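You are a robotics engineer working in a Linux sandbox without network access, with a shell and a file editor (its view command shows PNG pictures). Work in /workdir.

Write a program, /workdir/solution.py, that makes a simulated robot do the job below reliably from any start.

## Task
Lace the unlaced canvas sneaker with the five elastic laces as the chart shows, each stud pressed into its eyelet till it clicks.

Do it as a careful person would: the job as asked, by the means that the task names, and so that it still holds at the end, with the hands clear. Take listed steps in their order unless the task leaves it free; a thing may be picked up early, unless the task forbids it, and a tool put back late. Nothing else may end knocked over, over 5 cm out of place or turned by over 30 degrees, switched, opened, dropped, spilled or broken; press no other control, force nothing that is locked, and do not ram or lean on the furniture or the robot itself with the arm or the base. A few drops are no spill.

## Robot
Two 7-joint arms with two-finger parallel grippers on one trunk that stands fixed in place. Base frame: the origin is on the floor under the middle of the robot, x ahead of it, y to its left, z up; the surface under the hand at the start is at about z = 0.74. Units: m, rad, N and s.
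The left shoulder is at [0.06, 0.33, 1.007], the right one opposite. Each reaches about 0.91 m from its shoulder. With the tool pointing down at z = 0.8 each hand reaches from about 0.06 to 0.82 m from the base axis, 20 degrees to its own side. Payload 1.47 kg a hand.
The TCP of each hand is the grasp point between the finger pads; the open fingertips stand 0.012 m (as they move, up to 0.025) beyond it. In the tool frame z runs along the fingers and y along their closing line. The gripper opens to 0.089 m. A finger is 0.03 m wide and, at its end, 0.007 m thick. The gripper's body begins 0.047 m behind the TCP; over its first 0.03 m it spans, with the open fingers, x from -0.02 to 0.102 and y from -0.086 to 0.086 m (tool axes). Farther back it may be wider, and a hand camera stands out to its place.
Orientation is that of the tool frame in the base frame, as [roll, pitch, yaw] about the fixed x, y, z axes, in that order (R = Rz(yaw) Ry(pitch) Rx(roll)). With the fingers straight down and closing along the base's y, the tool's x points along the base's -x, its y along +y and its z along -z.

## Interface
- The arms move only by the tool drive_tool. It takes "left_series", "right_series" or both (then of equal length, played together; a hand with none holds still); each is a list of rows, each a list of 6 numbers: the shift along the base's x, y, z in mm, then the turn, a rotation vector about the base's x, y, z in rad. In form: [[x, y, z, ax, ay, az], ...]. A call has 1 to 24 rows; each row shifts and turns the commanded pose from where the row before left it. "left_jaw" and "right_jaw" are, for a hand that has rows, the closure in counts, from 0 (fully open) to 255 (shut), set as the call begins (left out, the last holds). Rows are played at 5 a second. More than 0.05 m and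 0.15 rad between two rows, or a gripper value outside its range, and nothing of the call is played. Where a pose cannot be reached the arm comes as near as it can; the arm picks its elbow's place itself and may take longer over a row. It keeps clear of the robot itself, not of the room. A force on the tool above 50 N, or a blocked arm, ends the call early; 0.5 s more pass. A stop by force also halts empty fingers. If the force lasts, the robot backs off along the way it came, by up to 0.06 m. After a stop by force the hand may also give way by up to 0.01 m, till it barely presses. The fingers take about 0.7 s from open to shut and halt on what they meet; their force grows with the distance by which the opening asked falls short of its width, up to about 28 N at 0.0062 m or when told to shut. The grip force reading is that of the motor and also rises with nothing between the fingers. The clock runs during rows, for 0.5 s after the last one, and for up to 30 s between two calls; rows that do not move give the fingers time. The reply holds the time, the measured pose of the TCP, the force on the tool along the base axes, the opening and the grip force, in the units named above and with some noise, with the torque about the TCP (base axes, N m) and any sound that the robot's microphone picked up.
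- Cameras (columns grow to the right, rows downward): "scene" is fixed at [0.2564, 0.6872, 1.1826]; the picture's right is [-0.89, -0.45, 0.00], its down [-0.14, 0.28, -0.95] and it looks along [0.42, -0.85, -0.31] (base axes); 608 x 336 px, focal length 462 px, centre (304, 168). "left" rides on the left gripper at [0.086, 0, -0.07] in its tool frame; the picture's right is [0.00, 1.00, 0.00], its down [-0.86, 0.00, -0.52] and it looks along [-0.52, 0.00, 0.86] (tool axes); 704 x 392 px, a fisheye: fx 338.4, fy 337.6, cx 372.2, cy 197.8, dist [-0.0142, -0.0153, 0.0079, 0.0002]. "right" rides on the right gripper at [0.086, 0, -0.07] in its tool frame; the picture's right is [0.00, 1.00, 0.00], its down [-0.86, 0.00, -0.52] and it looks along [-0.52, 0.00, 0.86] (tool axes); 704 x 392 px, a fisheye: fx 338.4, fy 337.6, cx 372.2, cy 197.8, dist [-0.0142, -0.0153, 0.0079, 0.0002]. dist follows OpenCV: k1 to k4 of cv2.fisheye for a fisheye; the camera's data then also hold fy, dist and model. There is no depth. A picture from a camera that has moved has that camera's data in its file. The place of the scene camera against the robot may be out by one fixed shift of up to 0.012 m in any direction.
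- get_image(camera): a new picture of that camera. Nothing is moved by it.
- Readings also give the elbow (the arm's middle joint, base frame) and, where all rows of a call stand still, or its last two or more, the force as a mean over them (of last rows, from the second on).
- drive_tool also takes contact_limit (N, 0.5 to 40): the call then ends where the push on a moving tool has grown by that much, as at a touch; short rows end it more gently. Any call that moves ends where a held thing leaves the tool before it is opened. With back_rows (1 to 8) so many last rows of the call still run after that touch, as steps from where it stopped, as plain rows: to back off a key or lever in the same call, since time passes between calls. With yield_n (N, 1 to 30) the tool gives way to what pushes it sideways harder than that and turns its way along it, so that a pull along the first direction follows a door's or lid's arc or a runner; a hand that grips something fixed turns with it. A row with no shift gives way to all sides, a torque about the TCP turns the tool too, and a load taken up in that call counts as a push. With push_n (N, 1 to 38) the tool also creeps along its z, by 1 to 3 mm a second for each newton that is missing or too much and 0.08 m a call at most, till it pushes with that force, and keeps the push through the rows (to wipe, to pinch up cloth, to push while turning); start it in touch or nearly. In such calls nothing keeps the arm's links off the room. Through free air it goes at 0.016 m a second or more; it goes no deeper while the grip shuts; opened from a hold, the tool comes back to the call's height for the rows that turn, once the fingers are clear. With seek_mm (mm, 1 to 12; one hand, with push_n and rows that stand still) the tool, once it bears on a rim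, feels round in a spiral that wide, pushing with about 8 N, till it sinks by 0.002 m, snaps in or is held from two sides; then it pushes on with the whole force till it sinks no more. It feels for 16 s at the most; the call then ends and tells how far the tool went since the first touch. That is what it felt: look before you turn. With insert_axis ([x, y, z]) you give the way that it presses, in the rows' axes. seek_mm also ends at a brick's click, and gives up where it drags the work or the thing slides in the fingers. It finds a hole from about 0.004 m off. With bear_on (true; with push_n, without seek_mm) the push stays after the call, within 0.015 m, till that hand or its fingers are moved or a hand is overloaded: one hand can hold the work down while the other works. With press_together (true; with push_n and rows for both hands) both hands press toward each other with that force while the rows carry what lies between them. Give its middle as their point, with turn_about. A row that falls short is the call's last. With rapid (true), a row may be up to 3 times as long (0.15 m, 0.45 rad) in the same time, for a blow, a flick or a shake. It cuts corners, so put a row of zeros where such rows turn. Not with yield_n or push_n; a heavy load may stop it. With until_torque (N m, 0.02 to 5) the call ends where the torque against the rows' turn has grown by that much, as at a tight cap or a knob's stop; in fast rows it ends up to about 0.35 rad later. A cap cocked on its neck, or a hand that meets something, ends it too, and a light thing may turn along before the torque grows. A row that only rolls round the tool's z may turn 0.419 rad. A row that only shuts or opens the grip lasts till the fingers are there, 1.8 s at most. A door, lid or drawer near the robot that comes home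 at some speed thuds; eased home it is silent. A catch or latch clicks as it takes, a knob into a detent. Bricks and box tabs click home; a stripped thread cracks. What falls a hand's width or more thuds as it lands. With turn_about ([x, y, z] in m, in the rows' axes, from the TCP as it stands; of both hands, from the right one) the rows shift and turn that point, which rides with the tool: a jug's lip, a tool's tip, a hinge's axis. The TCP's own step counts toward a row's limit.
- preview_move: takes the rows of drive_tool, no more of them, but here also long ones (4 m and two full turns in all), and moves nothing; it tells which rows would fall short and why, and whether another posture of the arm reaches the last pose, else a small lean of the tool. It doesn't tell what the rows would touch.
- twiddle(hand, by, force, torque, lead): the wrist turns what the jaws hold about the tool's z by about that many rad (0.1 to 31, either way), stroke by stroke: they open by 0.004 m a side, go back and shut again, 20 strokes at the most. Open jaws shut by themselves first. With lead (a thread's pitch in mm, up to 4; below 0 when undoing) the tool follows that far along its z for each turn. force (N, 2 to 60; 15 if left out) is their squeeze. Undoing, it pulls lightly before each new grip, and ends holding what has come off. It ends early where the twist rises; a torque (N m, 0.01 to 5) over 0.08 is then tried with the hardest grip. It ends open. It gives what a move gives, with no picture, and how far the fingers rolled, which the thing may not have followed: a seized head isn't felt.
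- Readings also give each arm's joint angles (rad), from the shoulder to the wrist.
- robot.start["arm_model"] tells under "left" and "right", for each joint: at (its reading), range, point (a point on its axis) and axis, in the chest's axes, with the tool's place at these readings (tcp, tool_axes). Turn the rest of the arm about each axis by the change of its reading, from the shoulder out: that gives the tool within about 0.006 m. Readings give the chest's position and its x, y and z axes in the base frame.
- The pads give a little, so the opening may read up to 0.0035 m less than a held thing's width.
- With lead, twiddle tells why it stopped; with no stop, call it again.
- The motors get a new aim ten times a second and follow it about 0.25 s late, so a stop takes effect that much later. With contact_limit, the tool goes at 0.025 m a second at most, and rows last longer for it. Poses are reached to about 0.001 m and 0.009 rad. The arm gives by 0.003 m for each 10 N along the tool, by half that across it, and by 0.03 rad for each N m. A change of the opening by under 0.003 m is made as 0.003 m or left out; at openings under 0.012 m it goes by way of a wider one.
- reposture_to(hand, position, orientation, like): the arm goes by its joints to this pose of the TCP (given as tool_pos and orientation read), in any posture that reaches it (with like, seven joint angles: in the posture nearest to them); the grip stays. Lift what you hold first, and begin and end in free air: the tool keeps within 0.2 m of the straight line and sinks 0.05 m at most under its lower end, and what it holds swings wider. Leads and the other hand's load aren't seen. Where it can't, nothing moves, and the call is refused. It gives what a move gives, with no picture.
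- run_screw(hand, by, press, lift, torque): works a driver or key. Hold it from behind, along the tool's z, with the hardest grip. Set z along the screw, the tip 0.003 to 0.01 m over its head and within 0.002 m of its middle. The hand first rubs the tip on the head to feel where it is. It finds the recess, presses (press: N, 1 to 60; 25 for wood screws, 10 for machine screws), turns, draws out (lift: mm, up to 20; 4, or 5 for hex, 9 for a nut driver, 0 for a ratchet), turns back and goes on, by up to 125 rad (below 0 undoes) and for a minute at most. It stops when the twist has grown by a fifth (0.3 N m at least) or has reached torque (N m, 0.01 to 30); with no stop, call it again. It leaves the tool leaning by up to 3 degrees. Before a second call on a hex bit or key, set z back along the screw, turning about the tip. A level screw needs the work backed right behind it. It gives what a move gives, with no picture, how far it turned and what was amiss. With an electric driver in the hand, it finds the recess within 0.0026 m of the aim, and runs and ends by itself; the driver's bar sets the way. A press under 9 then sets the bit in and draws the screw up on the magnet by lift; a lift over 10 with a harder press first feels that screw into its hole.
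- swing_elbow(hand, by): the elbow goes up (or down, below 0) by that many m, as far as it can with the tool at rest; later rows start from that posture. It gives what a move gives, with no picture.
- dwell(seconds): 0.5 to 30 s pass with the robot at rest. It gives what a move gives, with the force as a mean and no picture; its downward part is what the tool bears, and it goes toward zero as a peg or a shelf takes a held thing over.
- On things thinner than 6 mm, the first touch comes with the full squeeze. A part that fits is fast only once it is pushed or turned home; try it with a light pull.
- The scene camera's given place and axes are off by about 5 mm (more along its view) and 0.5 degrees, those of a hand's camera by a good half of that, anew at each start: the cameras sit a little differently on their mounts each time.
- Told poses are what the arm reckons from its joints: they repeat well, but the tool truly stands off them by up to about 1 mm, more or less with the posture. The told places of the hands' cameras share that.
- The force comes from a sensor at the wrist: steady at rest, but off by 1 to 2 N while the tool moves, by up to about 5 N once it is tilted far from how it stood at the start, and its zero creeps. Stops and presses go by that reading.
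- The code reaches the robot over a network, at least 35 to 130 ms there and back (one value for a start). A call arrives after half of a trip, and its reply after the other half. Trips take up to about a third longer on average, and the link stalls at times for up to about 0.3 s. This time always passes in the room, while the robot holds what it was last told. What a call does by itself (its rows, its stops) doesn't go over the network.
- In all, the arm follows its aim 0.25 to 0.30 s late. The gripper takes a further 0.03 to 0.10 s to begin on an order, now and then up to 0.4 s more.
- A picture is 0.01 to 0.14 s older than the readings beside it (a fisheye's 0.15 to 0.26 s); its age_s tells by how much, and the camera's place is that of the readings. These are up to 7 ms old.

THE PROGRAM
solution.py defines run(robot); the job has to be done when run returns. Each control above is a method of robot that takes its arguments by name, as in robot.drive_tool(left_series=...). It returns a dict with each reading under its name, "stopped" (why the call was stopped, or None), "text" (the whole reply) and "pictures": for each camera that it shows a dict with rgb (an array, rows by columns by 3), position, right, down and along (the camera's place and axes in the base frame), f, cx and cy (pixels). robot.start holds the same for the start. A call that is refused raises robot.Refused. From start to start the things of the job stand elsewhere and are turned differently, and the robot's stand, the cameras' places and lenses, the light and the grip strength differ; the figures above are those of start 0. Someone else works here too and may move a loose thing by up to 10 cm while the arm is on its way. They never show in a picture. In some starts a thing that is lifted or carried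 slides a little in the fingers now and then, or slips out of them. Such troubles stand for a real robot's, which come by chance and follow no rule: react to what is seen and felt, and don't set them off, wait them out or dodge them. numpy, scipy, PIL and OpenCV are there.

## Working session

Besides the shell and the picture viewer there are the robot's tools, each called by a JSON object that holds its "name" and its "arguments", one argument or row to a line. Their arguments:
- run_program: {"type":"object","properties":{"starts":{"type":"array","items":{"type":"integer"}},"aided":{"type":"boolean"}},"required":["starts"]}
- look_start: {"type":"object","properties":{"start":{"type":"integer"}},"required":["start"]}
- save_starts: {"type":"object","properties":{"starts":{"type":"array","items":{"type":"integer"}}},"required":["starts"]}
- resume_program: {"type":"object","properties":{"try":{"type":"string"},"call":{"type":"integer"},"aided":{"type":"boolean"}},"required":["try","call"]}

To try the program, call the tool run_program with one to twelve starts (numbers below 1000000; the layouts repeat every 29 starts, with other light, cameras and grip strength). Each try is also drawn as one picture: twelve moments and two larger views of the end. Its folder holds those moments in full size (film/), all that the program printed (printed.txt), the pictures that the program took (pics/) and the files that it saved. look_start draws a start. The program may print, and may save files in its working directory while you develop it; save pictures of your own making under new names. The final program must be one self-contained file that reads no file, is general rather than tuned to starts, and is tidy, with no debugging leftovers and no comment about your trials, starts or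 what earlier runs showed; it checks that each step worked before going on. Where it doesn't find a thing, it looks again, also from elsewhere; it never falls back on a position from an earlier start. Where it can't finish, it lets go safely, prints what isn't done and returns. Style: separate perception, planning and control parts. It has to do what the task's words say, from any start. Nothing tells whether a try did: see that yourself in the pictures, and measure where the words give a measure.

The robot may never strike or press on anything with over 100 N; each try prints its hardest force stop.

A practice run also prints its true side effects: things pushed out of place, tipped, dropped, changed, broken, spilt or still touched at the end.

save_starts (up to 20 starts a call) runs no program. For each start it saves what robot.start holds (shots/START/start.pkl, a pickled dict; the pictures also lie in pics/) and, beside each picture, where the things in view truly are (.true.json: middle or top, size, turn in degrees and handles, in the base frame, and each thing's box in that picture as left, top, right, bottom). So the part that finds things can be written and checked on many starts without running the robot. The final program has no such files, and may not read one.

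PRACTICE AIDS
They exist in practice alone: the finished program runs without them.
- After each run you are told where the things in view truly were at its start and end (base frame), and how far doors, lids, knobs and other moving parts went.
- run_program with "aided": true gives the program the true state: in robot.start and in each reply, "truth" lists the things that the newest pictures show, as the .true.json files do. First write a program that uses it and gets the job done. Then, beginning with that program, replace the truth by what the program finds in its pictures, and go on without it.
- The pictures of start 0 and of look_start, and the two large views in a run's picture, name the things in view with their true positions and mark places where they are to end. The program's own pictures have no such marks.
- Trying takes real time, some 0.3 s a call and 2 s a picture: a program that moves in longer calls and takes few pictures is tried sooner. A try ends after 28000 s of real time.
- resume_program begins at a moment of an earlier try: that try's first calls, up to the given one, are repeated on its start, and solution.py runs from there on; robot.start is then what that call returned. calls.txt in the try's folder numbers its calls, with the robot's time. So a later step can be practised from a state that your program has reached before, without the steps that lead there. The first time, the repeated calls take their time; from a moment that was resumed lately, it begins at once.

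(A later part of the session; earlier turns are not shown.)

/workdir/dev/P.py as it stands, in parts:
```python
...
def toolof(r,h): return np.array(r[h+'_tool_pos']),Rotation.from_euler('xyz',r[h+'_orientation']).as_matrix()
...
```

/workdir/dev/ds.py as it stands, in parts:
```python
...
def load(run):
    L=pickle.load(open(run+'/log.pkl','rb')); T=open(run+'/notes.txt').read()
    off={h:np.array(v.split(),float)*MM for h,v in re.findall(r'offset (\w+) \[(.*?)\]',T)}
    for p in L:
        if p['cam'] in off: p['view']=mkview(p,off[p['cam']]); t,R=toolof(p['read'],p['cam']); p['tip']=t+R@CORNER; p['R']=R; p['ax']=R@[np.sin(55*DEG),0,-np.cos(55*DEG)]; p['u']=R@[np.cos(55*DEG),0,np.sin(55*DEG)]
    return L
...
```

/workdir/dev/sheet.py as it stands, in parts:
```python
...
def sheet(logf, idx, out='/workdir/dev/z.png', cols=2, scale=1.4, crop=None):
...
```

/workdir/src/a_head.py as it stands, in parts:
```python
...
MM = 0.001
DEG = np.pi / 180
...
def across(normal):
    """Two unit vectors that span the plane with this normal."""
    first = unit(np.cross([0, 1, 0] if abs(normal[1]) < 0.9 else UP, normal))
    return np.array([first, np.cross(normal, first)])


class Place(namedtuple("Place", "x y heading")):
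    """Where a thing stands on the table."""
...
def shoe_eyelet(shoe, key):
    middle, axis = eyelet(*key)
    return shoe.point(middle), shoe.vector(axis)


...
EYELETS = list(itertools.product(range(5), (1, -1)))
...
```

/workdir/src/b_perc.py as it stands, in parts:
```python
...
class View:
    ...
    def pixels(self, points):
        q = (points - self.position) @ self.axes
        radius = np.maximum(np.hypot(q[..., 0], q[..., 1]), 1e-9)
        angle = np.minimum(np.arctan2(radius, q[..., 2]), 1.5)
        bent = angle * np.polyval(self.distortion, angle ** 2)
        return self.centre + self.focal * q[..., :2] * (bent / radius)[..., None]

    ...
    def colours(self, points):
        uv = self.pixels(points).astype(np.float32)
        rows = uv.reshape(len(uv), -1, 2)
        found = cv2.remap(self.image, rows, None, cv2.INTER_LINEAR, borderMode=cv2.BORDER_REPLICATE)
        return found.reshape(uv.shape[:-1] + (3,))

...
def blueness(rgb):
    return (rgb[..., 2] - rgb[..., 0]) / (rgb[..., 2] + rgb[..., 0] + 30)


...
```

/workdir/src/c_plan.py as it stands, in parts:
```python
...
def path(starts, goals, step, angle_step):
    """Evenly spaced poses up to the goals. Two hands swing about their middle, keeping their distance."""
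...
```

```bash
cd /workdir && cat src/c_plan.py src/d_ctrl.py
```

```text
# ------------------------------------------------------------------ planning

LEAN = 55 * DEG
ARM_REACH = 0.645
CAPTURE = 1.9 * MM
GRIP_HEIGHT = 3 * MM
TRAVEL_HEIGHT = 0.125
SHOULDER = {hand: np.array([0.06, 0.33 * side, 1.007]) for hand, side in SIDE.items()}

# Boxes (low corner, high corner) around the hand, in tool axes from the fingers' lower corner, and around the shoe.
HAND_BOXES = np.array([[[x0, -y, z0], [x1, y, z1]] for x0, x1, y, z0, z1 in (
    (-15, 15, 16, 11.5, 24.5), (-15, 15, 23, -18, 11.5), (-13, 13, 36, -32, -18), (-13, 13, 57, -62, -32),
    (-24, 24, 55, -90, -50), (-37, 37, 50, -150, -90), (-60, -33, 22, -119, -78), (70, 110, 19, -102, -58),
    (30, 80, 8, -128, -85), (-40, 40, 40, -290, -150))]) * MM - CORNER
SHOE_BOXES = np.array([[[x0, -y, 0], [x1, y, z]] for x0, x1, y, z in (
    (-141, 141, 52, 38), (-141, 80, 45, 55), (-141, -30, 42, 82), (-30, 66, 33, 75))]) * MM

# A hand's pose: where the lower corner of its fingertips is, and its axes.
Pose = namedtuple("Pose", "tip axes")


def leaning(azimuth, axis=UP, lean=LEAN):
    """Tool axes that lean back from a stud's axis, camera on top, fingers towards the azimuth."""
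    ahead = np.array([np.cos(azimuth), np.sin(azimuth), 0])
    ahead = unit(ahead - axis * (ahead @ axis))
    z = np.sin(lean) * ahead - np.cos(lean) * axis
    x = np.cos(lean) * ahead + np.sin(lean) * axis
    return np.c_[x, np.cross(z, x), z]


def edge_points(boxes, step=0.02):
    points = []
    for low, high in boxes:
        counts = np.ceil((high - low) / step).astype(int) + 1
        grid = np.array(list(itertools.product(*(np.linspace(0, 1, n) for n in counts))))
        points.append(low + grid[(grid % 1 == 0).sum(1) >= 2] * (high - low))
    return np.vstack(points)


HAND_POINTS = edge_points(HAND_BOXES)


def box_distance(points, boxes):
    outside = np.maximum(boxes[:, 0] - points[:, None], points[:, None] - boxes[:, 1])
    return (np.linalg.norm(np.maximum(outside, 0), axis=2) + np.minimum(outside.max(2), 0)).min()


def hand_room(a, b):
    return min(box_distance((HAND_POINTS @ p.axes.T + p.tip - q.tip) @ q.axes, HAND_BOXES) for p, q in ((a, b), (b, a)))


def shoe_room(pose, shoe):
    return box_distance(shoe.local(HAND_POINTS @ pose.axes.T + pose.tip), SHOE_BOXES)


def spare_reach(hand, pose):
    wrist = pose.tip - pose.axes @ CORNER - 0.247 * pose.axes[:, 2] - SHOULDER[hand]
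    along = wrist @ pose.axes[:, 2]
    return ARM_REACH - np.hypot(along, np.sqrt(wrist @ wrist - along ** 2) - 0.076)


def plan_pair(tips, stud_axes, azimuths, shoe=None):
    """Poses of both hands at two studs with the most room, and that room. Azimuths come best first."""
    options = {}
    for hand in HANDS:
        options[hand] = []
        for rank, azimuth in enumerate(azimuths[hand]):
            pose = Pose(tips[hand], leaning(azimuth, stud_axes[hand]))
            room = min(spare_reach(hand, pose) / 2, 12 * MM if shoe is None else shoe_room(pose, shoe))
            options[hand].append((room, rank, pose))
    best = (-np.inf, None, None)
    for left, right in itertools.product(options["left"], options["right"]):
        dislike = (left[1] + right[1]) * 0.3 * MM
        room = min(left[0], right[0], 12 * MM)
        if room - dislike > best[0]:
            room = min(room, hand_room(left[2], right[2]))
            if room - dislike > best[0]:
                best = (room - dislike, {"left": left[2], "right": right[2]}, room)
    return best[1:]


def plan_pick(holder, slot, shoe):
    sides = {hand: SIDE[hand] * (1 if np.cos(holder.heading) > 0 else -1) for hand in HANDS}
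    tips = {hand: holder.point(socket(slot, sides[hand])) + UP * GRIP_HEIGHT for hand in HANDS}
    spread = np.array(sorted(range(-20, 111, 10), key=lambda a: abs(a - 48))) * DEG
    return plan_pair(tips, dict.fromkeys(HANDS, UP), {hand: -SIDE[hand] * spread for hand in HANDS}, shoe)


def plan_place(shoe, keys):
    spots = {hand: shoe_eyelet(shoe, key) for hand, key in keys.items()}
    spread = np.array([45, 40, 50, 35, 30, 55, 25, 20, 60]) * DEG
    return plan_pair({hand: spots[hand][0] for hand in HANDS}, {hand: spots[hand][1] for hand in HANDS},
                     {hand: shoe.heading - SIDE[hand] * spread for hand in HANDS})


def shifted(poses, shift):
    return {hand: Pose(pose.tip + shift, pose.axes) for hand, pose in poses.items()}


def stud_axis(pose):
    return pose.axes @ [np.sin(LEAN), 0, -np.cos(LEAN)]


def stud_ahead(pose):
    return pose.axes @ [np.cos(LEAN), 0, np.sin(LEAN)]


def raised(pose, height):
    return Pose(pose.tip + stud_axis(pose) * height, pose.axes)


def at_height(poses, height):
    return shifted(poses, UP * (TABLE + height - min(pose.tip[2] for pose in poses.values())))


def next_landing(misses):
    """The offset at which a pin most likely drops into its eyelet, given those at which it did not."""
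    grid = np.array(list(itertools.product(np.arange(-6, 6.1, 0.5) * MM, repeat=2)))
    belief = 1 / (1 + (np.linalg.norm(grid, axis=1) / (2 * MM)) ** 2) ** 2
    for miss in misses:
        belief = belief * np.where(np.linalg.norm(grid - miss, axis=1) < CAPTURE, 0.03, 1)
    return grid[((np.linalg.norm(grid[:, None] - grid, axis=2) < CAPTURE) @ belief).argmax()]


def path(starts, goals, step, angle_step):
    """Evenly spaced poses up to the goals. Two hands swing about their middle, keeping their distance."""
    turns = {hand: Rotation.from_matrix(goals[hand].axes @ starts[hand].axes.T).as_rotvec() for hand in goals}
    count = max(1, *(int(np.ceil(max(np.linalg.norm(goals[hand].tip - starts[hand].tip) / step,
                                     np.linalg.norm(turns[hand]) / angle_step))) for hand in goals))
    poses = []
    for part in np.arange(1, count + 1) / count:
        tips = {hand: starts[hand].tip + part * (goals[hand].tip - starts[hand].tip) for hand in goals}
        if len(goals) == 2:
            spans = [np.linalg.norm(ends["left"].tip - ends["right"].tip) for ends in (starts, goals)]
            middle, line = (tips["left"] + tips["right"]) / 2, unit(tips["left"] - tips["right"])
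            tips = {hand: middle + SIDE[hand] * line * np.interp(part, (0, 1), spans) / 2 for hand in goals}
        poses.append({hand: Pose(tips[hand], turn(turns[hand] * part) @ starts[hand].axes) for hand in goals})
    return poses


# ------------------------------------------------------------------- control

JAW_WIDE, JAW_READY, JAW_LOOSE, JAW_SHUT = 0, 195, 203, 255
JOINT_GIVE = np.array([0.8, 0.76, 1.05, 1.2, 4.0, 2.25, 2.0]) * MM
ELBOW_OUT = [-0.98, 1.14, 1.74, 2.16, -1.72, 1.1, 1.1]
TOOL_GIVE = np.array([0.14, 0.14, 0.33]) * MM


class Trouble(Exception):
    """A step did not work out."""


class Arms:
    """Both arms: commanded and measured poses, forces, sounds and pictures."""

    def __init__(self, robot):
        self.robot, self.reading = robot, robot.start
        self.aim = {hand: self.pose(hand) for hand in HANDS}
        self.camera_offset = {hand: np.zeros(3) for hand in HANDS}
        self.snaps = 0

    def tool(self, hand):
        return (np.array(self.reading[hand + "_tool_pos"]),
                Rotation.from_euler("xyz", self.reading[hand + "_orientation"]).as_matrix())

    def pose(self, hand):
        position, axes = self.tool(hand)
        return Pose(position + axes @ CORNER, axes)

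    def force(self, hand):
        return np.array(self.reading.get(hand + "_mean force", self.reading[hand + "_wrist_force"]))

    def gap(self, hand):
        return self.reading[hand + "_finger_gap"]

    def holds(self, hand):
        return 9 * MM < self.gap(hand) < 13.5 * MM

    def look(self, hand):
        picture = self.robot.get_image(camera=hand)["pictures"][hand]
        position, axes = self.tool(hand)
        return View(picture, position + axes @ (CAMERA_MOUNT + self.camera_offset[hand]))

    def give(self, hand):
        """How far the fingertips yield to a force on them, as a matrix in m/N."""
        model, chest = self.robot.start["arm_model"][hand], np.array(self.reading["chest position"])
        pose, rotation, shift, levers = self.pose(hand), np.eye(3), np.zeros(3), []
        for axis, point, rest, angle in zip(unit(model["axis"]), np.array(model["point"]), model["at"],
                                            self.reading[hand + "_joint angles"]):
            levers.append(np.cross(rotation @ axis, pose.tip - (rotation @ point + shift + chest)))
            joint = turn(axis * (angle - rest))
            shift, rotation = rotation @ (point - joint @ point) + shift, rotation @ joint
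        levers = np.array(levers)
        return levers.T * JOINT_GIVE @ levers + pose.axes * TOOL_GIVE @ pose.axes.T

    def move(self, goals, jaws=None, step=0.025, angle_step=0.11, rest=2, **limits):
        """Drive to the goals and rest there for some rows. False if the robot stopped on the way."""
        poses = path(self.aim, goals, step, angle_step) + [goals] * rest
        for first in range(0, len(poses), 24):
            orders = {hand + "_jaw": jaw for hand, jaw in (jaws or {}).items()}
            for hand in goals:
                chain = [self.aim[hand]] + [both[hand] for both in poses[first:first + 24]]
                orders[hand + "_series"] = [
                    [*((b.tip - a.tip - (b.axes - a.axes) @ CORNER) / MM).tolist(),
                     *Rotation.from_matrix(b.axes @ a.axes.T).as_rotvec().tolist()] for a, b in zip(chain, chain[1:])]
                self.aim[hand] = chain[-1]
            self.reading = self.robot.drive_tool(**orders, **limits)
            self.snaps += any(line.startswith("heard") and "snap" in line for line in self.reading["text"].splitlines())
            if self.reading["stopped"]:
                self.aim.update({hand: self.pose(hand) for hand in goals})
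                return False
        return True

    def go(self, goals, jaws=None, **pace):
        """Move through free air and make sure of having arrived."""
        if not self.move(goals, jaws, **pace):
            raise Trouble("a move was stopped: %s" % self.reading["stopped"])
        for hand, goal in goals.items():
            if np.linalg.norm(self.pose(hand).tip - goal.tip) > 4 * MM:
                raise Trouble("the %s hand fell short of its place" % hand)

    def elbow_out(self, hand, pose):
        """Take the pose with the elbow out, a posture from which the wrist never passes through straight."""
        self.reading = self.robot.reposture_to(
            hand=hand, position=(pose.tip - pose.axes @ CORNER).tolist(),
            orientation=Rotation.from_matrix(pose.axes).as_euler("xyz").tolist(), like=ELBOW_OUT)
        self.aim[hand] = self.pose(hand) if self.reading["stopped"] else pose

    def jaws(self, hands, jaw):
        self.move({hand: self.aim[hand] for hand in hands}, dict.fromkeys(hands, jaw), rest=3)

    def push(self, hand, spot, axis, zero, force, sink, yielding=False):
        """Bear down with this force, on the axis through the spot or yielding sideways. Gives height and force."""
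        offset, lack = self.pose(hand).tip - spot, axis * force - (self.force(hand) - zero)
        if yielding:
            shift = -self.give(hand) @ lack
        else:
            shift = -self.give(hand) @ axis * (lack @ axis) - (offset - axis * (offset @ axis))
        self.move({hand: Pose(self.aim[hand].tip + shift - axis * sink, self.aim[hand].axes)}, step=2.5 * MM)
        return (self.pose(hand).tip - spot) @ axis, (self.force(hand) - zero) @ axis
```

```bash
cd /workdir && cat src/e_job.py; cat build.sh; cat dev/rec.py; cat dev/sheet.py dev/ds.py dev/brief.py
```

```text
# ------------------------------------------------------------------- the job

def overhead(x, ys, height):
    return {hand: Pose(np.array([x, y, TABLE + height]), leaning(-SIDE[hand] * 15 * DEG, lean=38 * DEG))
            for hand, y in zip(HANDS, ys)}


HOME = overhead(0.50, (0.22, -0.22), 0.22)
LOOKOUTS = (overhead(0.60, (0.12, -0.11), 0.19), overhead(0.68, (0.07, -0.16), 0.21),
            overhead(0.54, (0.19, -0.04), 0.21), overhead(0.58, (0.02, -0.21), 0.24))

# Force (N) and the fingertips' offset ahead and aside (mm): nearly straight first, then rocking a stud that sticks.
PRESSES = [(10, 0, 0), (13, -0.4, 0), (16, -0.8, 0), (18, -0.8, 0)] + [
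    (force, ahead, aside) for force in (20, 26, 32, 38) for ahead, aside in ((-1.5, 0), (0, 1), (0, -1), (0.5, 0))] + [(5, 0, 0)]


def moved(a, b):
    return np.hypot(a.x - b.x, a.y - b.y) + 0.16 * abs(np.sin((a.heading - b.heading) / 2))


class Job:
    def __init__(self, robot):
        self.arms = Arms(robot)
        self.shoe = self.holder = None
        self.slots = list(range(len(CHART)))
        self.filled = []

    def prepare(self):
        arms = self.arms
        arms.go({hand: Pose(np.array([0.45, 0.26 * SIDE[hand], TABLE + 0.27]), arms.aim[hand].axes) for hand in HANDS},
                dict.fromkeys(HANDS, JAW_READY))
        for hand in HANDS:
            arms.elbow_out(hand, HOME[hand])
        arms.go(HOME)
        for hand in HANDS:
            note('calib')
            arms.camera_offset[hand], score = camera_offset(arms.look(hand), *arms.tool(hand), arms.gap(hand))
            note(None, 'offset', hand, arms.camera_offset[hand] / MM, score)

    def rise(self):
        self.arms.move(at_height(self.arms.aim, max(TRAVEL_HEIGHT, min(pose.tip[2] for pose in self.arms.aim.values()) - TABLE)), step=0.015, rest=0)

    def attempt(self, step, *args):
        for left in (3, 2, 1, 0):
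            try:
                return step(*args)
            except Trouble as trouble:
                note(None, 'TROUBLE', trouble)
                if not left:
                    raise
                self.rise()

    def survey(self):
        arms, views = self.arms, []
        for lookout in LOOKOUTS:
            arms.go(lookout, dict.fromkeys(HANDS, JAW_WIDE))
            if lookout is LOOKOUTS[0]:
                for hand in HANDS:
                    if np.abs(np.subtract(arms.reading[hand + "_joint angles"], ELBOW_OUT)).max() > 0.15:
                        arms.elbow_out(hand, lookout[hand])
                        arms.go(lookout, rest=1)
            note('survey')
            views = [arms.look(hand) for hand in HANDS]
            shoe, shoe_score = find_shoe(views, self.filled, self.shoe)
            holder, holder_score = find_holder(views, self.slots, self.holder)
            note(None, 'shoe', shoe, shoe_score, 'holder', holder, holder_score)
            if shoe_score > 0.7 and (holder_score > 0.6 or not self.slots):
                self.shoe, self.holder = shoe, holder
                return views
        raise Trouble("the shoe or the holder cannot be found")

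    def centre_on_studs(self, grips, reach):
        centred = {}
        for hand, grip in grips.items():
            top = grip.tip + UP * (HEAD_HEIGHT - GRIP_HEIGHT)
            found, score = locate_resting(self.arms.look(hand), top, reach)
            note(None, 'rest', hand, (found - top) / MM, score, 'tip', (self.arms.pose(hand).tip - grip.tip) / MM)
            if score < 0.45:
                raise Trouble("no stud under the %s hand" % hand)
            centred[hand] = Pose(grip.tip + found - top, grip.axes)
        return centred

    def pick(self):
        arms = self.arms
        self.survey()
        slot = min(self.slots, key=lambda slot: self.holder.point(socket(slot, 0))[0])
        grips, room = plan_pick(self.holder, slot, self.shoe)
        note(None, 'pick room', room / MM)
        arms.go(at_height(grips, TRAVEL_HEIGHT), dict.fromkeys(HANDS, JAW_READY))
        note('holder')
        self.centre_on_studs({"left": grips["left"]}, 7 * MM)
        arms.go(shifted(grips, UP * 22 * MM), contact_limit=8)
        note('hover')
        grips = self.centre_on_studs(grips, 7 * MM)
        arms.go(grips, step=6 * MM, rest=3)
        note('down')
        grips = self.centre_on_studs(grips, 2 * MM)
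        for _ in range(3):
            errors = {hand: arms.pose(hand).tip - grips[hand].tip for hand in HANDS}
            off = [hand for hand in HANDS if np.any(np.abs(errors[hand] @ grips[hand].axes) > np.array([0.7, 0.35, 0.7]) * MM)]
            if not off:
                break
            arms.go({hand: Pose(arms.aim[hand].tip - 0.7 * errors[hand], grips[hand].axes) for hand in off})
        note(None, 'grip err', [(arms.pose(hand).tip - grips[hand].tip) @ grips[hand].axes / MM for hand in HANDS])
        arms.jaws(HANDS, JAW_SHUT)
        note(None, 'gaps', [arms.gap(hand) for hand in HANDS])
        if not all(arms.holds(hand) for hand in HANDS):
            arms.jaws(HANDS, JAW_READY)
            raise Trouble("the fingers missed a stud")
        return slot

    def lift(self, slot):
        arms = self.arms
        self.slots.remove(slot)
        arms.go(shifted(arms.aim, UP * 15 * MM), step=4 * MM, rest=0)
        self.rise()

    def sight(self, keys):
        arms = self.arms
        for dy, height in ((0, 0), (0, 0), (0, 0.07), (0.06, 0.07), (-0.06, 0.07), (0, 0), (0, 0)):
            places, room = plan_place(self.shoe, keys)
            arms.go(at_height(shifted(places, self.shoe.vector([-0.055, dy, 0])), TRAVEL_HEIGHT + height), step=0.02, angle_step=0.08, rest=3)
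            note('sight')
            views = {hand: arms.look(hand) for hand in HANDS}
            shoe, score = find_shoe(views.values(), self.filled, self.shoe)
            note(None, 'shoe', shoe, score, 'room', room / MM)
            if score > 0.65:
                shift, self.shoe = moved(self.shoe, shoe), shoe
                if shift < 10 * MM:
                    return views
        raise Trouble("the shoe cannot be found")

    def take_aim(self, keys):
        arms = self.arms
        views = self.sight(keys)
        if not all(arms.holds(hand) for hand in HANDS):
            raise Lost("a stud is lost")
        seen = {hand: free_eyelets(views[hand], self.shoe, self.filled) for hand in HANDS}
        if not all(seen.values()):
            raise Trouble("no free eyelet shows")
        self.shoe = fit_shoe(seen["left"] + seen["right"], self.shoe)
        places, _ = plan_place(self.shoe, keys)
        arms.go({hand: raised(place, 38 * MM) for hand, place in places.items()}, step=0.015)
        for hand, place in places.items():
            note('above')
            view = arms.look(hand)
            again = free_eyelets(view, self.shoe, self.filled)
            if len(again) + len(seated_studs(view, self.shoe, self.filled)) < 2:
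                raise Trouble("the shoe is no longer where it was")
            shoe = fit_shoe(seen[hand] + again, self.shoe)
            pose = arms.pose(hand)
            top = raised(pose, HEAD_HEIGHT - GRIP_HEIGHT).tip
            found, score = locate_held(view, top, stud_axis(pose), stud_ahead(pose))
            off = (found - top) @ stud_ahead(pose)
            note(None, 'fit', hand, shoe, len(seen[hand]), len(again), 'held', off / MM, score, arms.gap(hand))
            places[hand] = Pose(shoe_eyelet(shoe, keys[hand])[0] - stud_ahead(place) * off, place.axes)
        return places

    def set_stud(self, hand, place):
        arms, axis = self.arms, stud_axis(place)
        plane, misses = across(axis), []
        for _ in range(10):
            spot = place.tip + next_landing(misses) @ plane
            arms.go({hand: Pose(spot + axis * 15.5 * MM, place.axes)}, step=2 * MM)
            zero, snaps = arms.force(hand), arms.snaps
            touch, force = arms.push(hand, spot, axis, zero, 0, 2.5 * MM)
            while force < 2 and touch > 6 * MM:
                touch, force = arms.push(hand, spot, axis, zero, 3, 1.5 * MM)
            misses.append(plane @ (arms.pose(hand).tip - place.tip))
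            note(None, 'touch', hand, touch / MM, force, (arms.pose(hand).tip - place.tip - axis * touch) / MM)
            height = touch
            for wanted in (8, 12):
                height, force = arms.push(hand, spot, axis, zero, wanted, 0.5 * MM, yielding=True)
                note(None, 'set', hand, height / MM, force, (arms.pose(hand).tip - place.tip - axis * height) / MM, arms.snaps - snaps)
                if arms.snaps > snaps:
                    break
            spot = arms.pose(hand).tip - axis * height
            arms.push(hand, spot, axis, zero, 1.5, 0, yielding=True)
            if arms.snaps > snaps or touch - height > 0.6 * MM:
                return Pose(spot, place.axes), arms.snaps > snaps
        raise Trouble("the %s stud does not find its eyelet" % hand)

    def press_stud(self, hand, place, clicked):
        arms, axis = self.arms, stud_axis(place)
        arms.go({hand: raised(place, (13 if clicked else 18) * MM)}, step=2.5 * MM)
        zero, snaps = arms.force(hand), arms.snaps
        height, force = arms.push(hand, place.tip, axis, zero, 5, 2 * MM)
        for wanted, ahead, aside in PRESSES:
            off = arms.pose(hand).tip - place.tip - axis * height
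            note(None, 'press', hand, height / MM, force, np.array([off @ stud_ahead(place), off @ place.axes[:, 1], 0]) / MM)
            if arms.snaps > snaps or arms.reading["stopped"] or (clicked and force > 6):
                break
            spot = place.tip + (stud_ahead(place) * ahead + place.axes[:, 1] * aside) * MM
            height, force = arms.push(hand, spot, axis, zero, wanted, 0.3 * MM)
        note(None, 'snap', arms.snaps - snaps, arms.reading["stopped"])
        arms.move({hand: raised(place, 24 * MM)}, step=6 * MM, rest=1)
        return arms.snaps > snaps or (clicked and height < HEAD_HEIGHT + 1.5 * MM)

    def lace(self, rows):
        arms = self.arms
        keys = {hand: (row, SIDE[hand]) for hand, row in zip(HANDS, rows)}
        self.lift(self.attempt(self.pick))
        places = self.attempt(self.take_aim, keys)
        arms.go({hand: raised(place, 20 * MM) for hand, place in places.items()}, step=5 * MM, rest=0)
        clicked = {}
        for hand in HANDS:
            places[hand], clicked[hand] = self.set_stud(hand, places[hand])
        for hand in HANDS:
            for _ in range(3):
                arms.jaws(HANDS, JAW_LOOSE)
                arms.go({hand: raised(place, 24 * MM) for hand, place in places.items()}, step=4 * MM)
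                place = places[hand]
                head = raised(place, (7 if clicked[hand] else 11) * MM).tip
                note('set')
                found, score = locate_standing(arms.look(hand), head, stud_axis(place), 3 * MM)
                note(None, 'standing', hand, (found - head) / MM, score)
                arms.jaws([hand], JAW_SHUT)
                if self.press_stud(hand, Pose(place.tip + found - head, place.axes), clicked[hand]):
                    break
            else:
                raise Trouble("the %s stud did not click" % hand)
        self.filled += keys.values()
        self.rise()


class Lost(Exception):
    pass


def run(robot):
    job = Job(robot)
    job.prepare()
    for rows in CHART:
        job.lace(rows)
    views = job.survey()
    note(None, 'final', [(len(seated_studs(view, job.shoe, EYELETS)), len(free_eyelets(view, job.shoe, []))) for view in views])
    job.arms.go(HOME)
#!/bin/bash
cd /workdir; cat src/[a-e]_*.py dev/rec.py > solution.py; for a in "$@"; do echo "$a" >> solution.py; done; python3 -c "import solution"


import pickle as _pk, traceback as _tb
_TAG = ['']; _LOG = []; _OUT = []; _LAST = [None]
def _f(a):
    if isinstance(a, Place): return '(%.4f %.4f %.1f)' % (a.x, a.y, a.heading/DEG)
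    if isinstance(a, np.ndarray): return '['+' '.join('%.2f' % x for x in a.ravel())+']'
    if isinstance(a, (list, tuple)): return '['+' '.join(_f(x) for x in a)+']'
    if isinstance(a, (float, np.floating)): return '%.4f' % a if abs(a) < 0.03 else '%.2f' % a
    return str(a)
def note(tag, *a):
    if tag: _TAG[0] = tag
    if a: _OUT.append('%6.1f ' % _LAST[0]['time_s']+' '.join(_f(x) for x in a))
class _Rec:
    def __init__(s, robot):
        s._r = robot; s.start = robot.start; s.Refused = robot.Refused; _LAST[0] = robot.start; s.n = 0
    def __getattr__(s, name):
        def f(**k):
            r = getattr(s._r, name)(**k); s.n += 1
            if name == 'get_image':
                p = dict(r['pictures'][k['camera']]); p.update(tag=_TAG[0], cam=k['camera'], truth=r.get('truth'), call=s.n,
                    read={a: b for a, b in _LAST[0].items() if a not in ('pictures', 'arm_model')})
                _LOG.append(p); note(None, '   pic', len(_LOG)-1, _TAG[0], k['camera'], 'call', s.n)
            elif 'left_tool_pos' in r:
                _LAST[0] = r
                x = [l for l in r['text'].split('\n') if not l.startswith(('left', 'right', 'chest', 'time', 'stops so far'))]
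                if x: note(None, '   call', s.n, x)
            return r
        return f
_run = run
def run(robot):
    try:
        _run(_Rec(robot))
    except Exception:
        _OUT.append(_tb.format_exc()); print(_tb.format_exc()[-250:])
    finally:
        _pk.dump(_LOG, open('log.pkl', 'wb')); open('notes.txt', 'w').write('\n'.join(_OUT)+'\n')
import sys,pickle,cv2,numpy as np
def sheet(logf, idx, out='/workdir/dev/z.png', cols=2, scale=1.4, crop=None):
    L=pickle.load(open(logf,'rb')) if isinstance(logf,str) else logf
    ims=[]
    for i in idx:
        if i>=len(L): break
        im=L[i]['rgb'][:,:,::-1]
        if im.shape[1]!=704: im=cv2.resize(im,(704,392))
        if crop: im=im[crop[1]:crop[3],crop[0]:crop[2]]
        im=cv2.resize(im,None,fx=scale,fy=scale,interpolation=cv2.INTER_CUBIC)
        cv2.putText(im,f"{i} {L[i].get('tag','')}",(5,22),0,0.7,(0,255,255),2)
        ims.append(im)
    while len(ims)%cols: ims.append(np.zeros_like(ims[0]))
    cv2.imwrite(out,np.vstack([np.hstack(ims[k:k+cols]) for k in range(0,len(ims),cols)]))
if __name__=='__main__':
    a=sys.argv
    idx=eval(a[2]); kw=eval('dict('+(a[3] if len(a)>3 else '')+')')
    sheet(a[1],idx,**kw)
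from P import *
import re
def load(run):
    L=pickle.load(open(run+'/log.pkl','rb')); T=open(run+'/notes.txt').read()
    off={h:np.array(v.split(),float)*MM for h,v in re.findall(r'offset (\w+) \[(.*?)\]',T)}
    for p in L:
        if p['cam'] in off: p['view']=mkview(p,off[p['cam']]); t,R=toolof(p['read'],p['cam']); p['tip']=t+R@CORNER; p['R']=R; p['ax']=R@[np.sin(55*DEG),0,-np.cos(55*DEG)]; p['u']=R@[np.cos(55*DEG),0,np.sin(55*DEG)]
    return L
def guess(p):
    if p['tag'] in('hover','down'): return np.r_[p['tip'][:2],0.766],UP
    return p['tip']+p['ax']*{'sight':7,'set':-9}[p['tag']]*MM,p['ax']
def patch(p,g,ax,half=9,px=6):
    s=np.arange(-half,half,1/px)*MM; X,Y=np.meshgrid(s,s); y=p['R'][:,1]; u=np.cross(y,ax); u*=np.sign(u@p['R'][:,2])
    return np.ascontiguousarray(p['view'].colours(g+X[...,None]*y-Y[...,None]*u).clip(0,255).astype(np.uint8)[:,:,::-1]),y,u
import sys,re,glob,numpy as np
for f in sorted(glob.glob(sys.argv[1]+'/notes.txt')):
    T=open(f).read(); W=[l.replace('[',' ').replace(']',' ').split() for l in T.split('\n')]
    n=lambda k:[w for w in W if len(w)>2 and w[1]==k]
    P=[];F=[]
    for w in W:
        if len(w)>4 and w[1]=='press': P.append(float(w[4]))
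        if len(w)>2 and w[1]=='snap': F.append('%.0f'%max(P)+('' if w[2]!='0' else '-')+('' if w[3]=='None' else 'S')); P=[]
    held=[float(w[w.index('held')+1]) for w in n('fit')]
    sc=[float(x) for x in re.findall(r'shoe \(.*?\) (\S+)',T)]; hs=[float(x) for x in re.findall(r'holder \(.*?\) (\S+)',T)]
    mn=lambda a:'%.2f'%min(a) if len(a) else '-'
    print(f.split('/')[-2][4:],'cal',mn([float(w[-1]) for w in n('offset')]),'shoe',mn(sc),'hold',mn(hs),'rest',mn([float(w[6]) for w in n('rest')]),'stand',mn([float(w[6]) for w in n('standing')]),'room',mn([float(w[3]) for w in n('pick')]),
      'held %.1f..%.1f'%(min(held),max(held)) if held else '','touch',len(n('touch')),'F',' '.join(F),*re.findall(r'final (.*)',T))
    for l in T.split('\n'):
        if 'TROUBLE' in l or 'Trouble:' in l or 'Error' in l or 'Lost' in l or (' call ' in l and 'pic' not in l and l.split('[',1)[-1]!='heard: snap]'): print('     ',l[:230])
```

```bash
cd /workdir && cat dev/P.py; tail -40 runs/023_start111/notes.txt; grep -n "TROUBLE" -B6 runs/023_start112/notes.txt | head -60
```

```text
import sys,pickle,time,glob,json
sys.path.insert(0,'/workdir/dev')
exec(open('/workdir/src/a_head.py').read()+open('/workdir/src/b_perc.py').read())
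np.set_printoptions(suppress=True,precision=2,linewidth=170)
def toolof(r,h): return np.array(r[h+'_tool_pos']),Rotation.from_euler('xyz',r[h+'_orientation']).as_matrix()
def mkview(p,off=np.zeros(3)):
    t,R=toolof(p['read'],p['cam']); return View(p,t+R@(CAMERA_MOUNT+off))
def shot(i,h='right'):
    s=pickle.load(open(f'/workdir/shots/{i}/start.pkl','rb')); p=dict(s['pictures'][h]); p['read']=s; p['cam']=h
    T=[]
    for f in glob.glob(f'/workdir/shots/{i}/pics/*.true.json'):
        d=json.load(open(f)); T+=d if isinstance(d,list) else d['things']
    p['truth']=T
    return p
  25.9 rest left [-3.30 -3.50 0.00] 0.97 tip [0.17 0.03 21.66]
  25.9    pic 6 hover right call 14
  25.9 rest right [-0.80 -0.70 0.00] 0.96 tip [0.29 0.31 21.88]
  28.1    pic 7 down left call 16
  28.1 rest left [-0.10 0.20 0.00] 0.98 tip [0.37 -0.27 -0.44]
  28.1    pic 8 down right call 17
  28.1 rest right [-0.50 -0.30 0.00] 0.97 tip [0.19 -0.19 0.28]
  31.9 grip err [[0.61 0.11 -0.46] [0.43 -0.13 -0.41]]
  33.7 gaps [0.0111 0.0116]
  40.3    pic 9 sight left call 25
  40.3    pic 10 sight right call 26
  40.3 shoe (0.6460 -0.0740 -9.0) 0.83 room 11.76
  40.3 TROUBLE no free eyelet shows
  43.5    pic 11 sight left call 29
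  43.5    pic 12 sight right call 30
  43.5 shoe (0.6480 -0.0700 -9.0) 0.83 room 11.76
  43.5 TROUBLE no free eyelet shows
  46.6    pic 13 sight left call 33
  46.6    pic 14 sight right call 34
  46.6 shoe (0.6460 -0.0740 -9.0) 0.83 room 11.76
  46.6 TROUBLE no free eyelet shows
  49.7    pic 15 sight left call 37
  49.7    pic 16 sight right call 38
  49.7 shoe (0.6480 -0.0700 -9.0) 0.84 room 11.76
  49.7 TROUBLE no free eyelet shows
Traceback (most recent call last):
  File "solution.py", line 813, in run
    _run(_Rec(robot))
    ~~~~^^^^^^^^^^^^^
  File "solution.py", line 777, in run
    job.lace(rows)
    ~~~~~~~~^^^^^^
  File "solution.py", line 746, in lace
    places = self.attempt(self.take_aim, keys)
  File "solution.py", line 589, in attempt
    return step(*args)
  File "solution.py", line 683, in take_aim
    raise Trouble("no free eyelet shows")
<run_path>.Trouble: no free eyelet shows

113- 215.6    pic 35 sight left call 149
114- 215.6    pic 36 sight right call 150
115- 215.6 shoe (0.6640 -0.1480 15.0) 0.90 room 12.00
116- 218.8    pic 37 above left call 152
117- 218.8 fit left (0.6654 -0.1489 13.9) 3 2 held -0.10 0.86 0.0115
118- 218.8    pic 38 above right call 153
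119: 218.8 TROUBLE the shoe is no longer where it was
120- 222.1    pic 39 sight left call 156
121- 222.1    pic 40 sight right call 157
122- 222.1 shoe (0.6640 -0.1480 15.0) 0.91 room 12.00
123- 225.3    pic 41 above left call 159
124- 225.3 fit left (0.6656 -0.1488 13.4) 4 2 held 0.0000 0.86 0.0115
125- 225.3    pic 42 above right call 160
126: 225.3 TROUBLE the shoe is no longer where it was
127- 228.6    pic 43 sight left call 163
128- 228.6    pic 44 sight right call 164
129- 228.6 shoe (0.6640 -0.1480 15.0) 0.91 room 12.00
130- 231.5    pic 45 above left call 166
131- 231.5 fit left (0.6655 -0.1490 13.7) 3 2 held 0.0000 0.85 0.0115
132- 231.5    pic 46 above right call 167
133: 231.5 TROUBLE the shoe is no longer where it was
134- 234.8    pic 47 sight left call 170
135- 234.8    pic 48 sight right call 171
136- 234.8 shoe (0.6660 -0.1480 12.0) 0.90 room 12.00
137- 237.9    pic 49 above left call 173
138- 237.9 fit left (0.6655 -0.1490 13.6) 4 2 held 0.0000 0.87 0.0115
139- 237.9    pic 50 above right call 174
140: 237.9 TROUBLE the shoe is no longer where it was
```

```bash
cd /workdir && python3 - <<'E'
import sys,pickle
sys.path.insert(0,'dev')
from sheet import sheet
A=pickle.load(open('runs/023_start111/log.pkl','rb')); B=pickle.load(open('runs/023_start112/log.pkl','rb'))
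sheet([A[9],A[10],B[35],B[36],B[37],B[38]],range(6),scale=1.3)
E
```

```text
(no output)
```

View /workdir/dev/z.png

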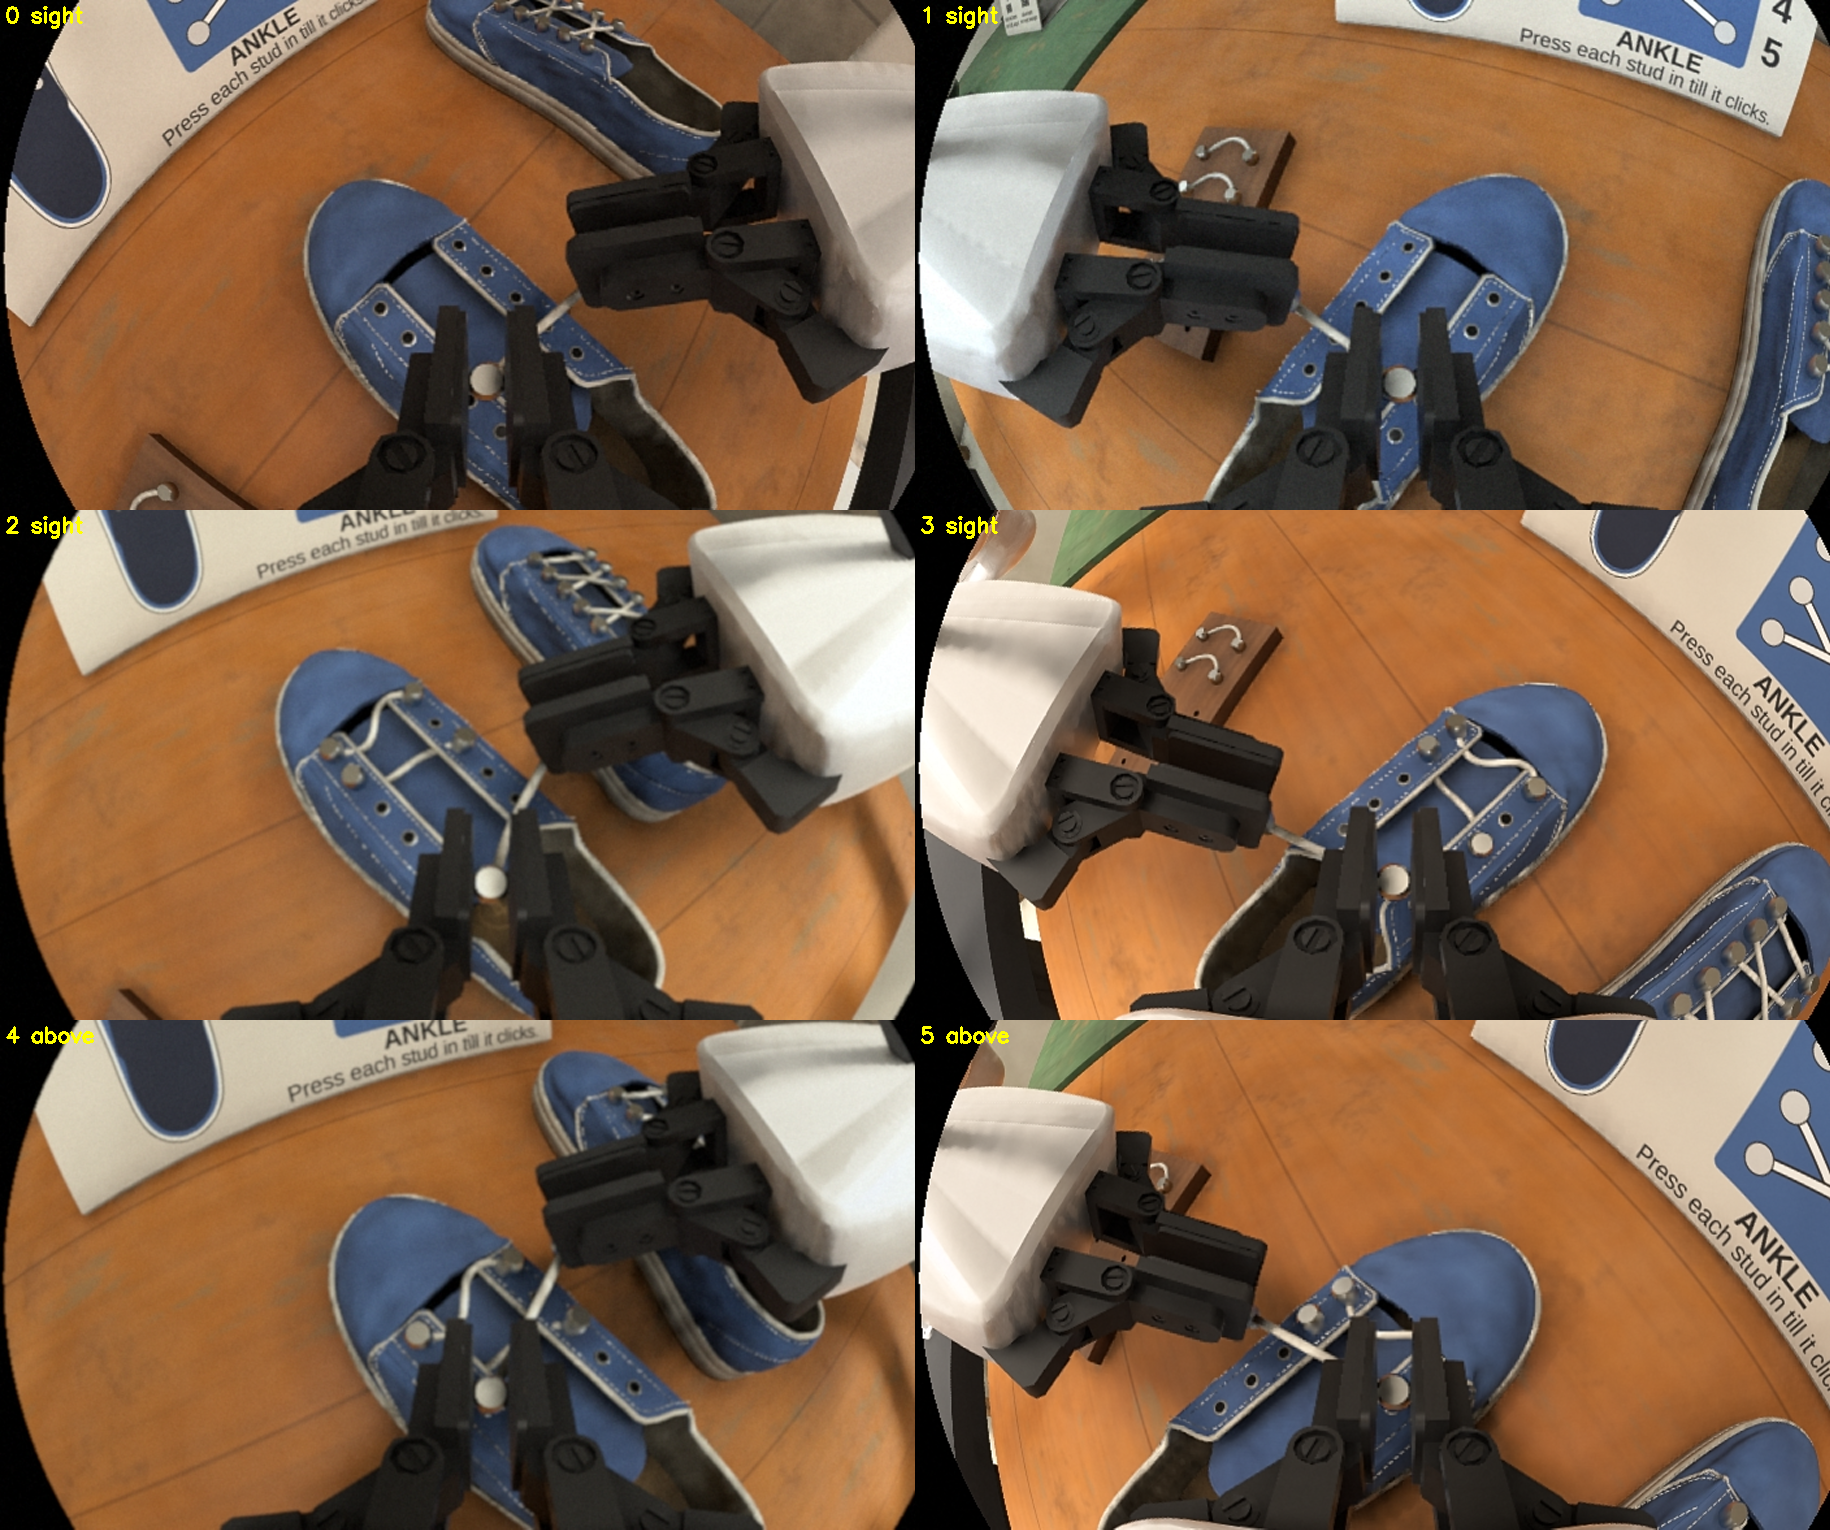

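```bash
cd /workdir/dev && head -8 ../runs/023_start111/notes.txt && grep offset ../runs/023_start112/notes.txt ../runs/023_start104/notes.txt; cat > t1.py <<'E'
from ds import *
def dbg(view, guess, axis):
    span = np.arange(-7, 7.01, 0.25) * MM
    offsets = np.stack(np.meshgrid(span, span), -1)
    radius = np.linalg.norm(offsets, axis=-1) / MM
    plane, middle = across(axis), guess
    for i in range(8):
        blue = blueness(view.colours(middle - axis * MM + offsets @ plane))
        canvas, hole = np.median(blue[(radius > 5) & (radius < 6.5)]), np.median(blue[radius < 3])
        if canvas - hole < 0.06 or canvas < 0.05:
            return 'it',i,'%.2f %.2f'%(canvas,hole)
        bare = np.clip((canvas - blue) / (canvas - hole) * 2 - 0.5, 0, 1)
        weight = bare * np.clip(5.3 - radius, 0, 1)
        middle = middle + (weight[..., None] * offsets).sum((0, 1)) / weight.sum() @ plane
    return '%.2f %.2f in %.2f out %.2f'%(canvas,hole,bare[radius < 3].mean(), bare[(radius > 4.8) & (radius < 5.8)].mean()), (middle-guess)/MM
for run,idx,shoe in (('023_start111',[9,10],Place(.646,-.074,-9*DEG)),('023_start112',[37,38],Place(.6654,-.1489,13.9*DEG))):
    L=load('../runs/'+run)
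    for i in idx:
        print(run,i)
        for k in EYELETS: print('  ',k,dbg(L[i]['view'],*shoe_eyelet(shoe,k)))
E
python3 t1.py
```

```text
  12.7    pic 0 calib left call 5
  12.7 offset left [-2.51 -0.49 4.86] 0.79
  12.7    pic 1 calib right call 6
  12.7 offset right [0.74 0.08 1.54] 0.80
  15.4    pic 2 survey left call 8
  15.4    pic 3 survey right call 9
  15.4 shoe (0.6480 -0.0700 -9.0) 0.97 holder (0.6800 0.1180 9.0) 0.95
  15.4 pick room 11.85
../runs/023_start112/notes.txt:  13.7 offset left [-1.09 -1.78 0.17] 0.79
../runs/023_start112/notes.txt:  13.7 offset right [0.96 1.54 -3.90] 0.81
../runs/023_start104/notes.txt:  13.4 offset left [2.88 1.04 -1.45] 0.60
../runs/023_start104/notes.txt:  13.4 offset right [-0.94 0.65 2.57] 0.56
023_start111 9
   (0, 1) ('0.19 -0.10 in 1.00 out 0.00', array([ 0.16, -0.08, -0.02]))
   (0, -1) ('0.19 -0.06 in 1.00 out 0.00', array([-0.3 , -0.42, -0.03]))
   (1, 1) ('0.20 -0.07 in 1.00 out 0.00', array([ 0.14,  0.16, -0.04]))
   (1, -1) ('0.19 -0.06 in 1.00 out 0.00', array([-0.24, -0.25, -0.01]))
   (2, 1) ('it', 0, '-0.09 -0.09')
   (2, -1) ('0.15 -0.05 in 0.99 out 0.21', array([-1.14,  0.56,  0.24]))
   (3, 1) ('it', 0, '-0.07 -0.04')
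   (3, -1) ('0.06 -0.09 in 1.00 out 0.45', array([ 0.68,  0.39, -0.03]))
   (4, 1) ('it', 3, '0.04 -0.08')
   (4, -1) ('0.21 -0.06 in 1.00 out 0.00', array([-0.46,  0.5 ,  0.14]))
023_start111 10
   (0, 1) ('it', 0, '0.10 0.21')
   (0, -1) ('it', 0, '0.25 0.24')
   (1, 1) ('it', 0, '0.08 0.23')
   (1, -1) ('it', 0, '0.23 0.25')
   (2, 1) ('it', 0, '-0.00 -0.01')
   (2, -1) ('it', 0, '-0.00 -0.00')
   (3, 1) ('it', 0, '-0.01 0.10')
   (3, -1) ('it', 0, '0.02 0.00')
   (4, 1) ('it', 0, '0.03 0.19')
   (4, -1) ('it', 0, '0.27 0.28')
023_start112 37
   (0, 1) ('it', 0, '-0.03 -0.08')
   (0, -1) ('it', 1, '-0.01 -0.07')
   (1, 1) ('it', 0, '-0.05 -0.05')
   (1, -1) ('0.14 -0.07 in 1.00 out 0.39', array([-0.16, -0.62, -0.03]))
   (2, 1) ('it', 0, '-0.02 -0.12')
   (2, -1) ('it', 2, '0.04 -0.04')
   (3, 1) ('it', 0, '-0.05 -0.05')
   (3, -1) ('0.22 -0.01 in 1.00 out 0.00', array([-0.03, -0.06,  0.  ]))
   (4, 1) ('it', 0, '-0.05 -0.05')
   (4, -1) ('0.22 -0.01 in 1.00 out 0.00', array([-0.15,  0.12,  0.04]))
023_start112 38
   (0, 1) ('it', 0, '0.00 0.01')
   (0, -1) ('it', 0, '-0.09 -0.08')
   (1, 1) ('it', 0, '0.03 0.07')
   (1, -1) ('it', 0, '-0.00 -0.08')
   (2, 1) ('it', 0, '0.02 0.08')
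   (2, -1) ('it', 0, '-0.06 -0.08')
   (3, 1) ('it', 0, '0.04 0.07')
   (3, -1) ('it', 0, '-0.08 -0.08')
   (4, 1) ('it', 0, '0.05 0.11')
   (4, -1) ('it', 0, '-0.08 -0.08')
```

```bash
cd /workdir/dev && cat > t2.py <<'E'
from ds import *
ims=[]
for run,idx,shoe in (('023_start111',[9,10],Place(.646,-.074,-9*DEG)),('023_start112',[37,38],Place(.6654,-.1489,13.9*DEG))):
    L=load('../runs/'+run)
    for i in idx:
        p=L[i]; v=p['view']; im=cv2.resize(p['rgb'][:,:,::-1],None,fx=3,fy=3,interpolation=cv2.INTER_CUBIC)
        print(run,i,p['f'],p['fy'],p['cx'],p['cy'],p['dist'],p.get('age_s'), (np.array(p['position'])-v.position)/MM)
        for k in EYELETS:
            uv=(v.pixels(shoe_eyelet(shoe,k)[0])+.5)*3; cv2.circle(im,tuple(int(x) for x in uv),3,(0,255,255),-1)
        t,R=toolof(p['read'],p['cam']); g=p['read'][p['cam']+'_finger_gap']
        for s in (1,-1):
            for q in ((15,s*g/MM/2,24.5),(15,s*(g/MM/2+7),24.5),(-15,s*g/MM/2,24.5)):
                uv=(v.pixels(t+R@np.array(q)*MM)+.5)*3; cv2.circle(im,tuple(int(x) for x in uv),3,(0,255,0),-1)
        ims.append(im[380:1170,650:1550])
cv2.imwrite('z.png',np.vstack([np.hstack(ims[:2]),np.hstack(ims[2:])]))
E
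python3 t2.py
```

```text
023_start111 9 338.4 337.6 372.2 197.8 [-0.01 -0.02  0.01  0.  ] 0.242 [-1.45  1.96  5.1 ]
023_start111 10 338.4 337.6 372.2 197.8 [-0.01 -0.02  0.01  0.  ] 0.201 [-1.26  0.7   0.98]
023_start112 37 338.4 337.6 372.2 197.8 [-0.01 -0.02  0.01  0.  ] 0.208 [ 0.34 -1.14  1.48]
023_start112 38 338.4 337.6 372.2 197.8 [-0.01 -0.02  0.01  0.  ] 0.225 [ 0.1   2.08 -2.19]
```

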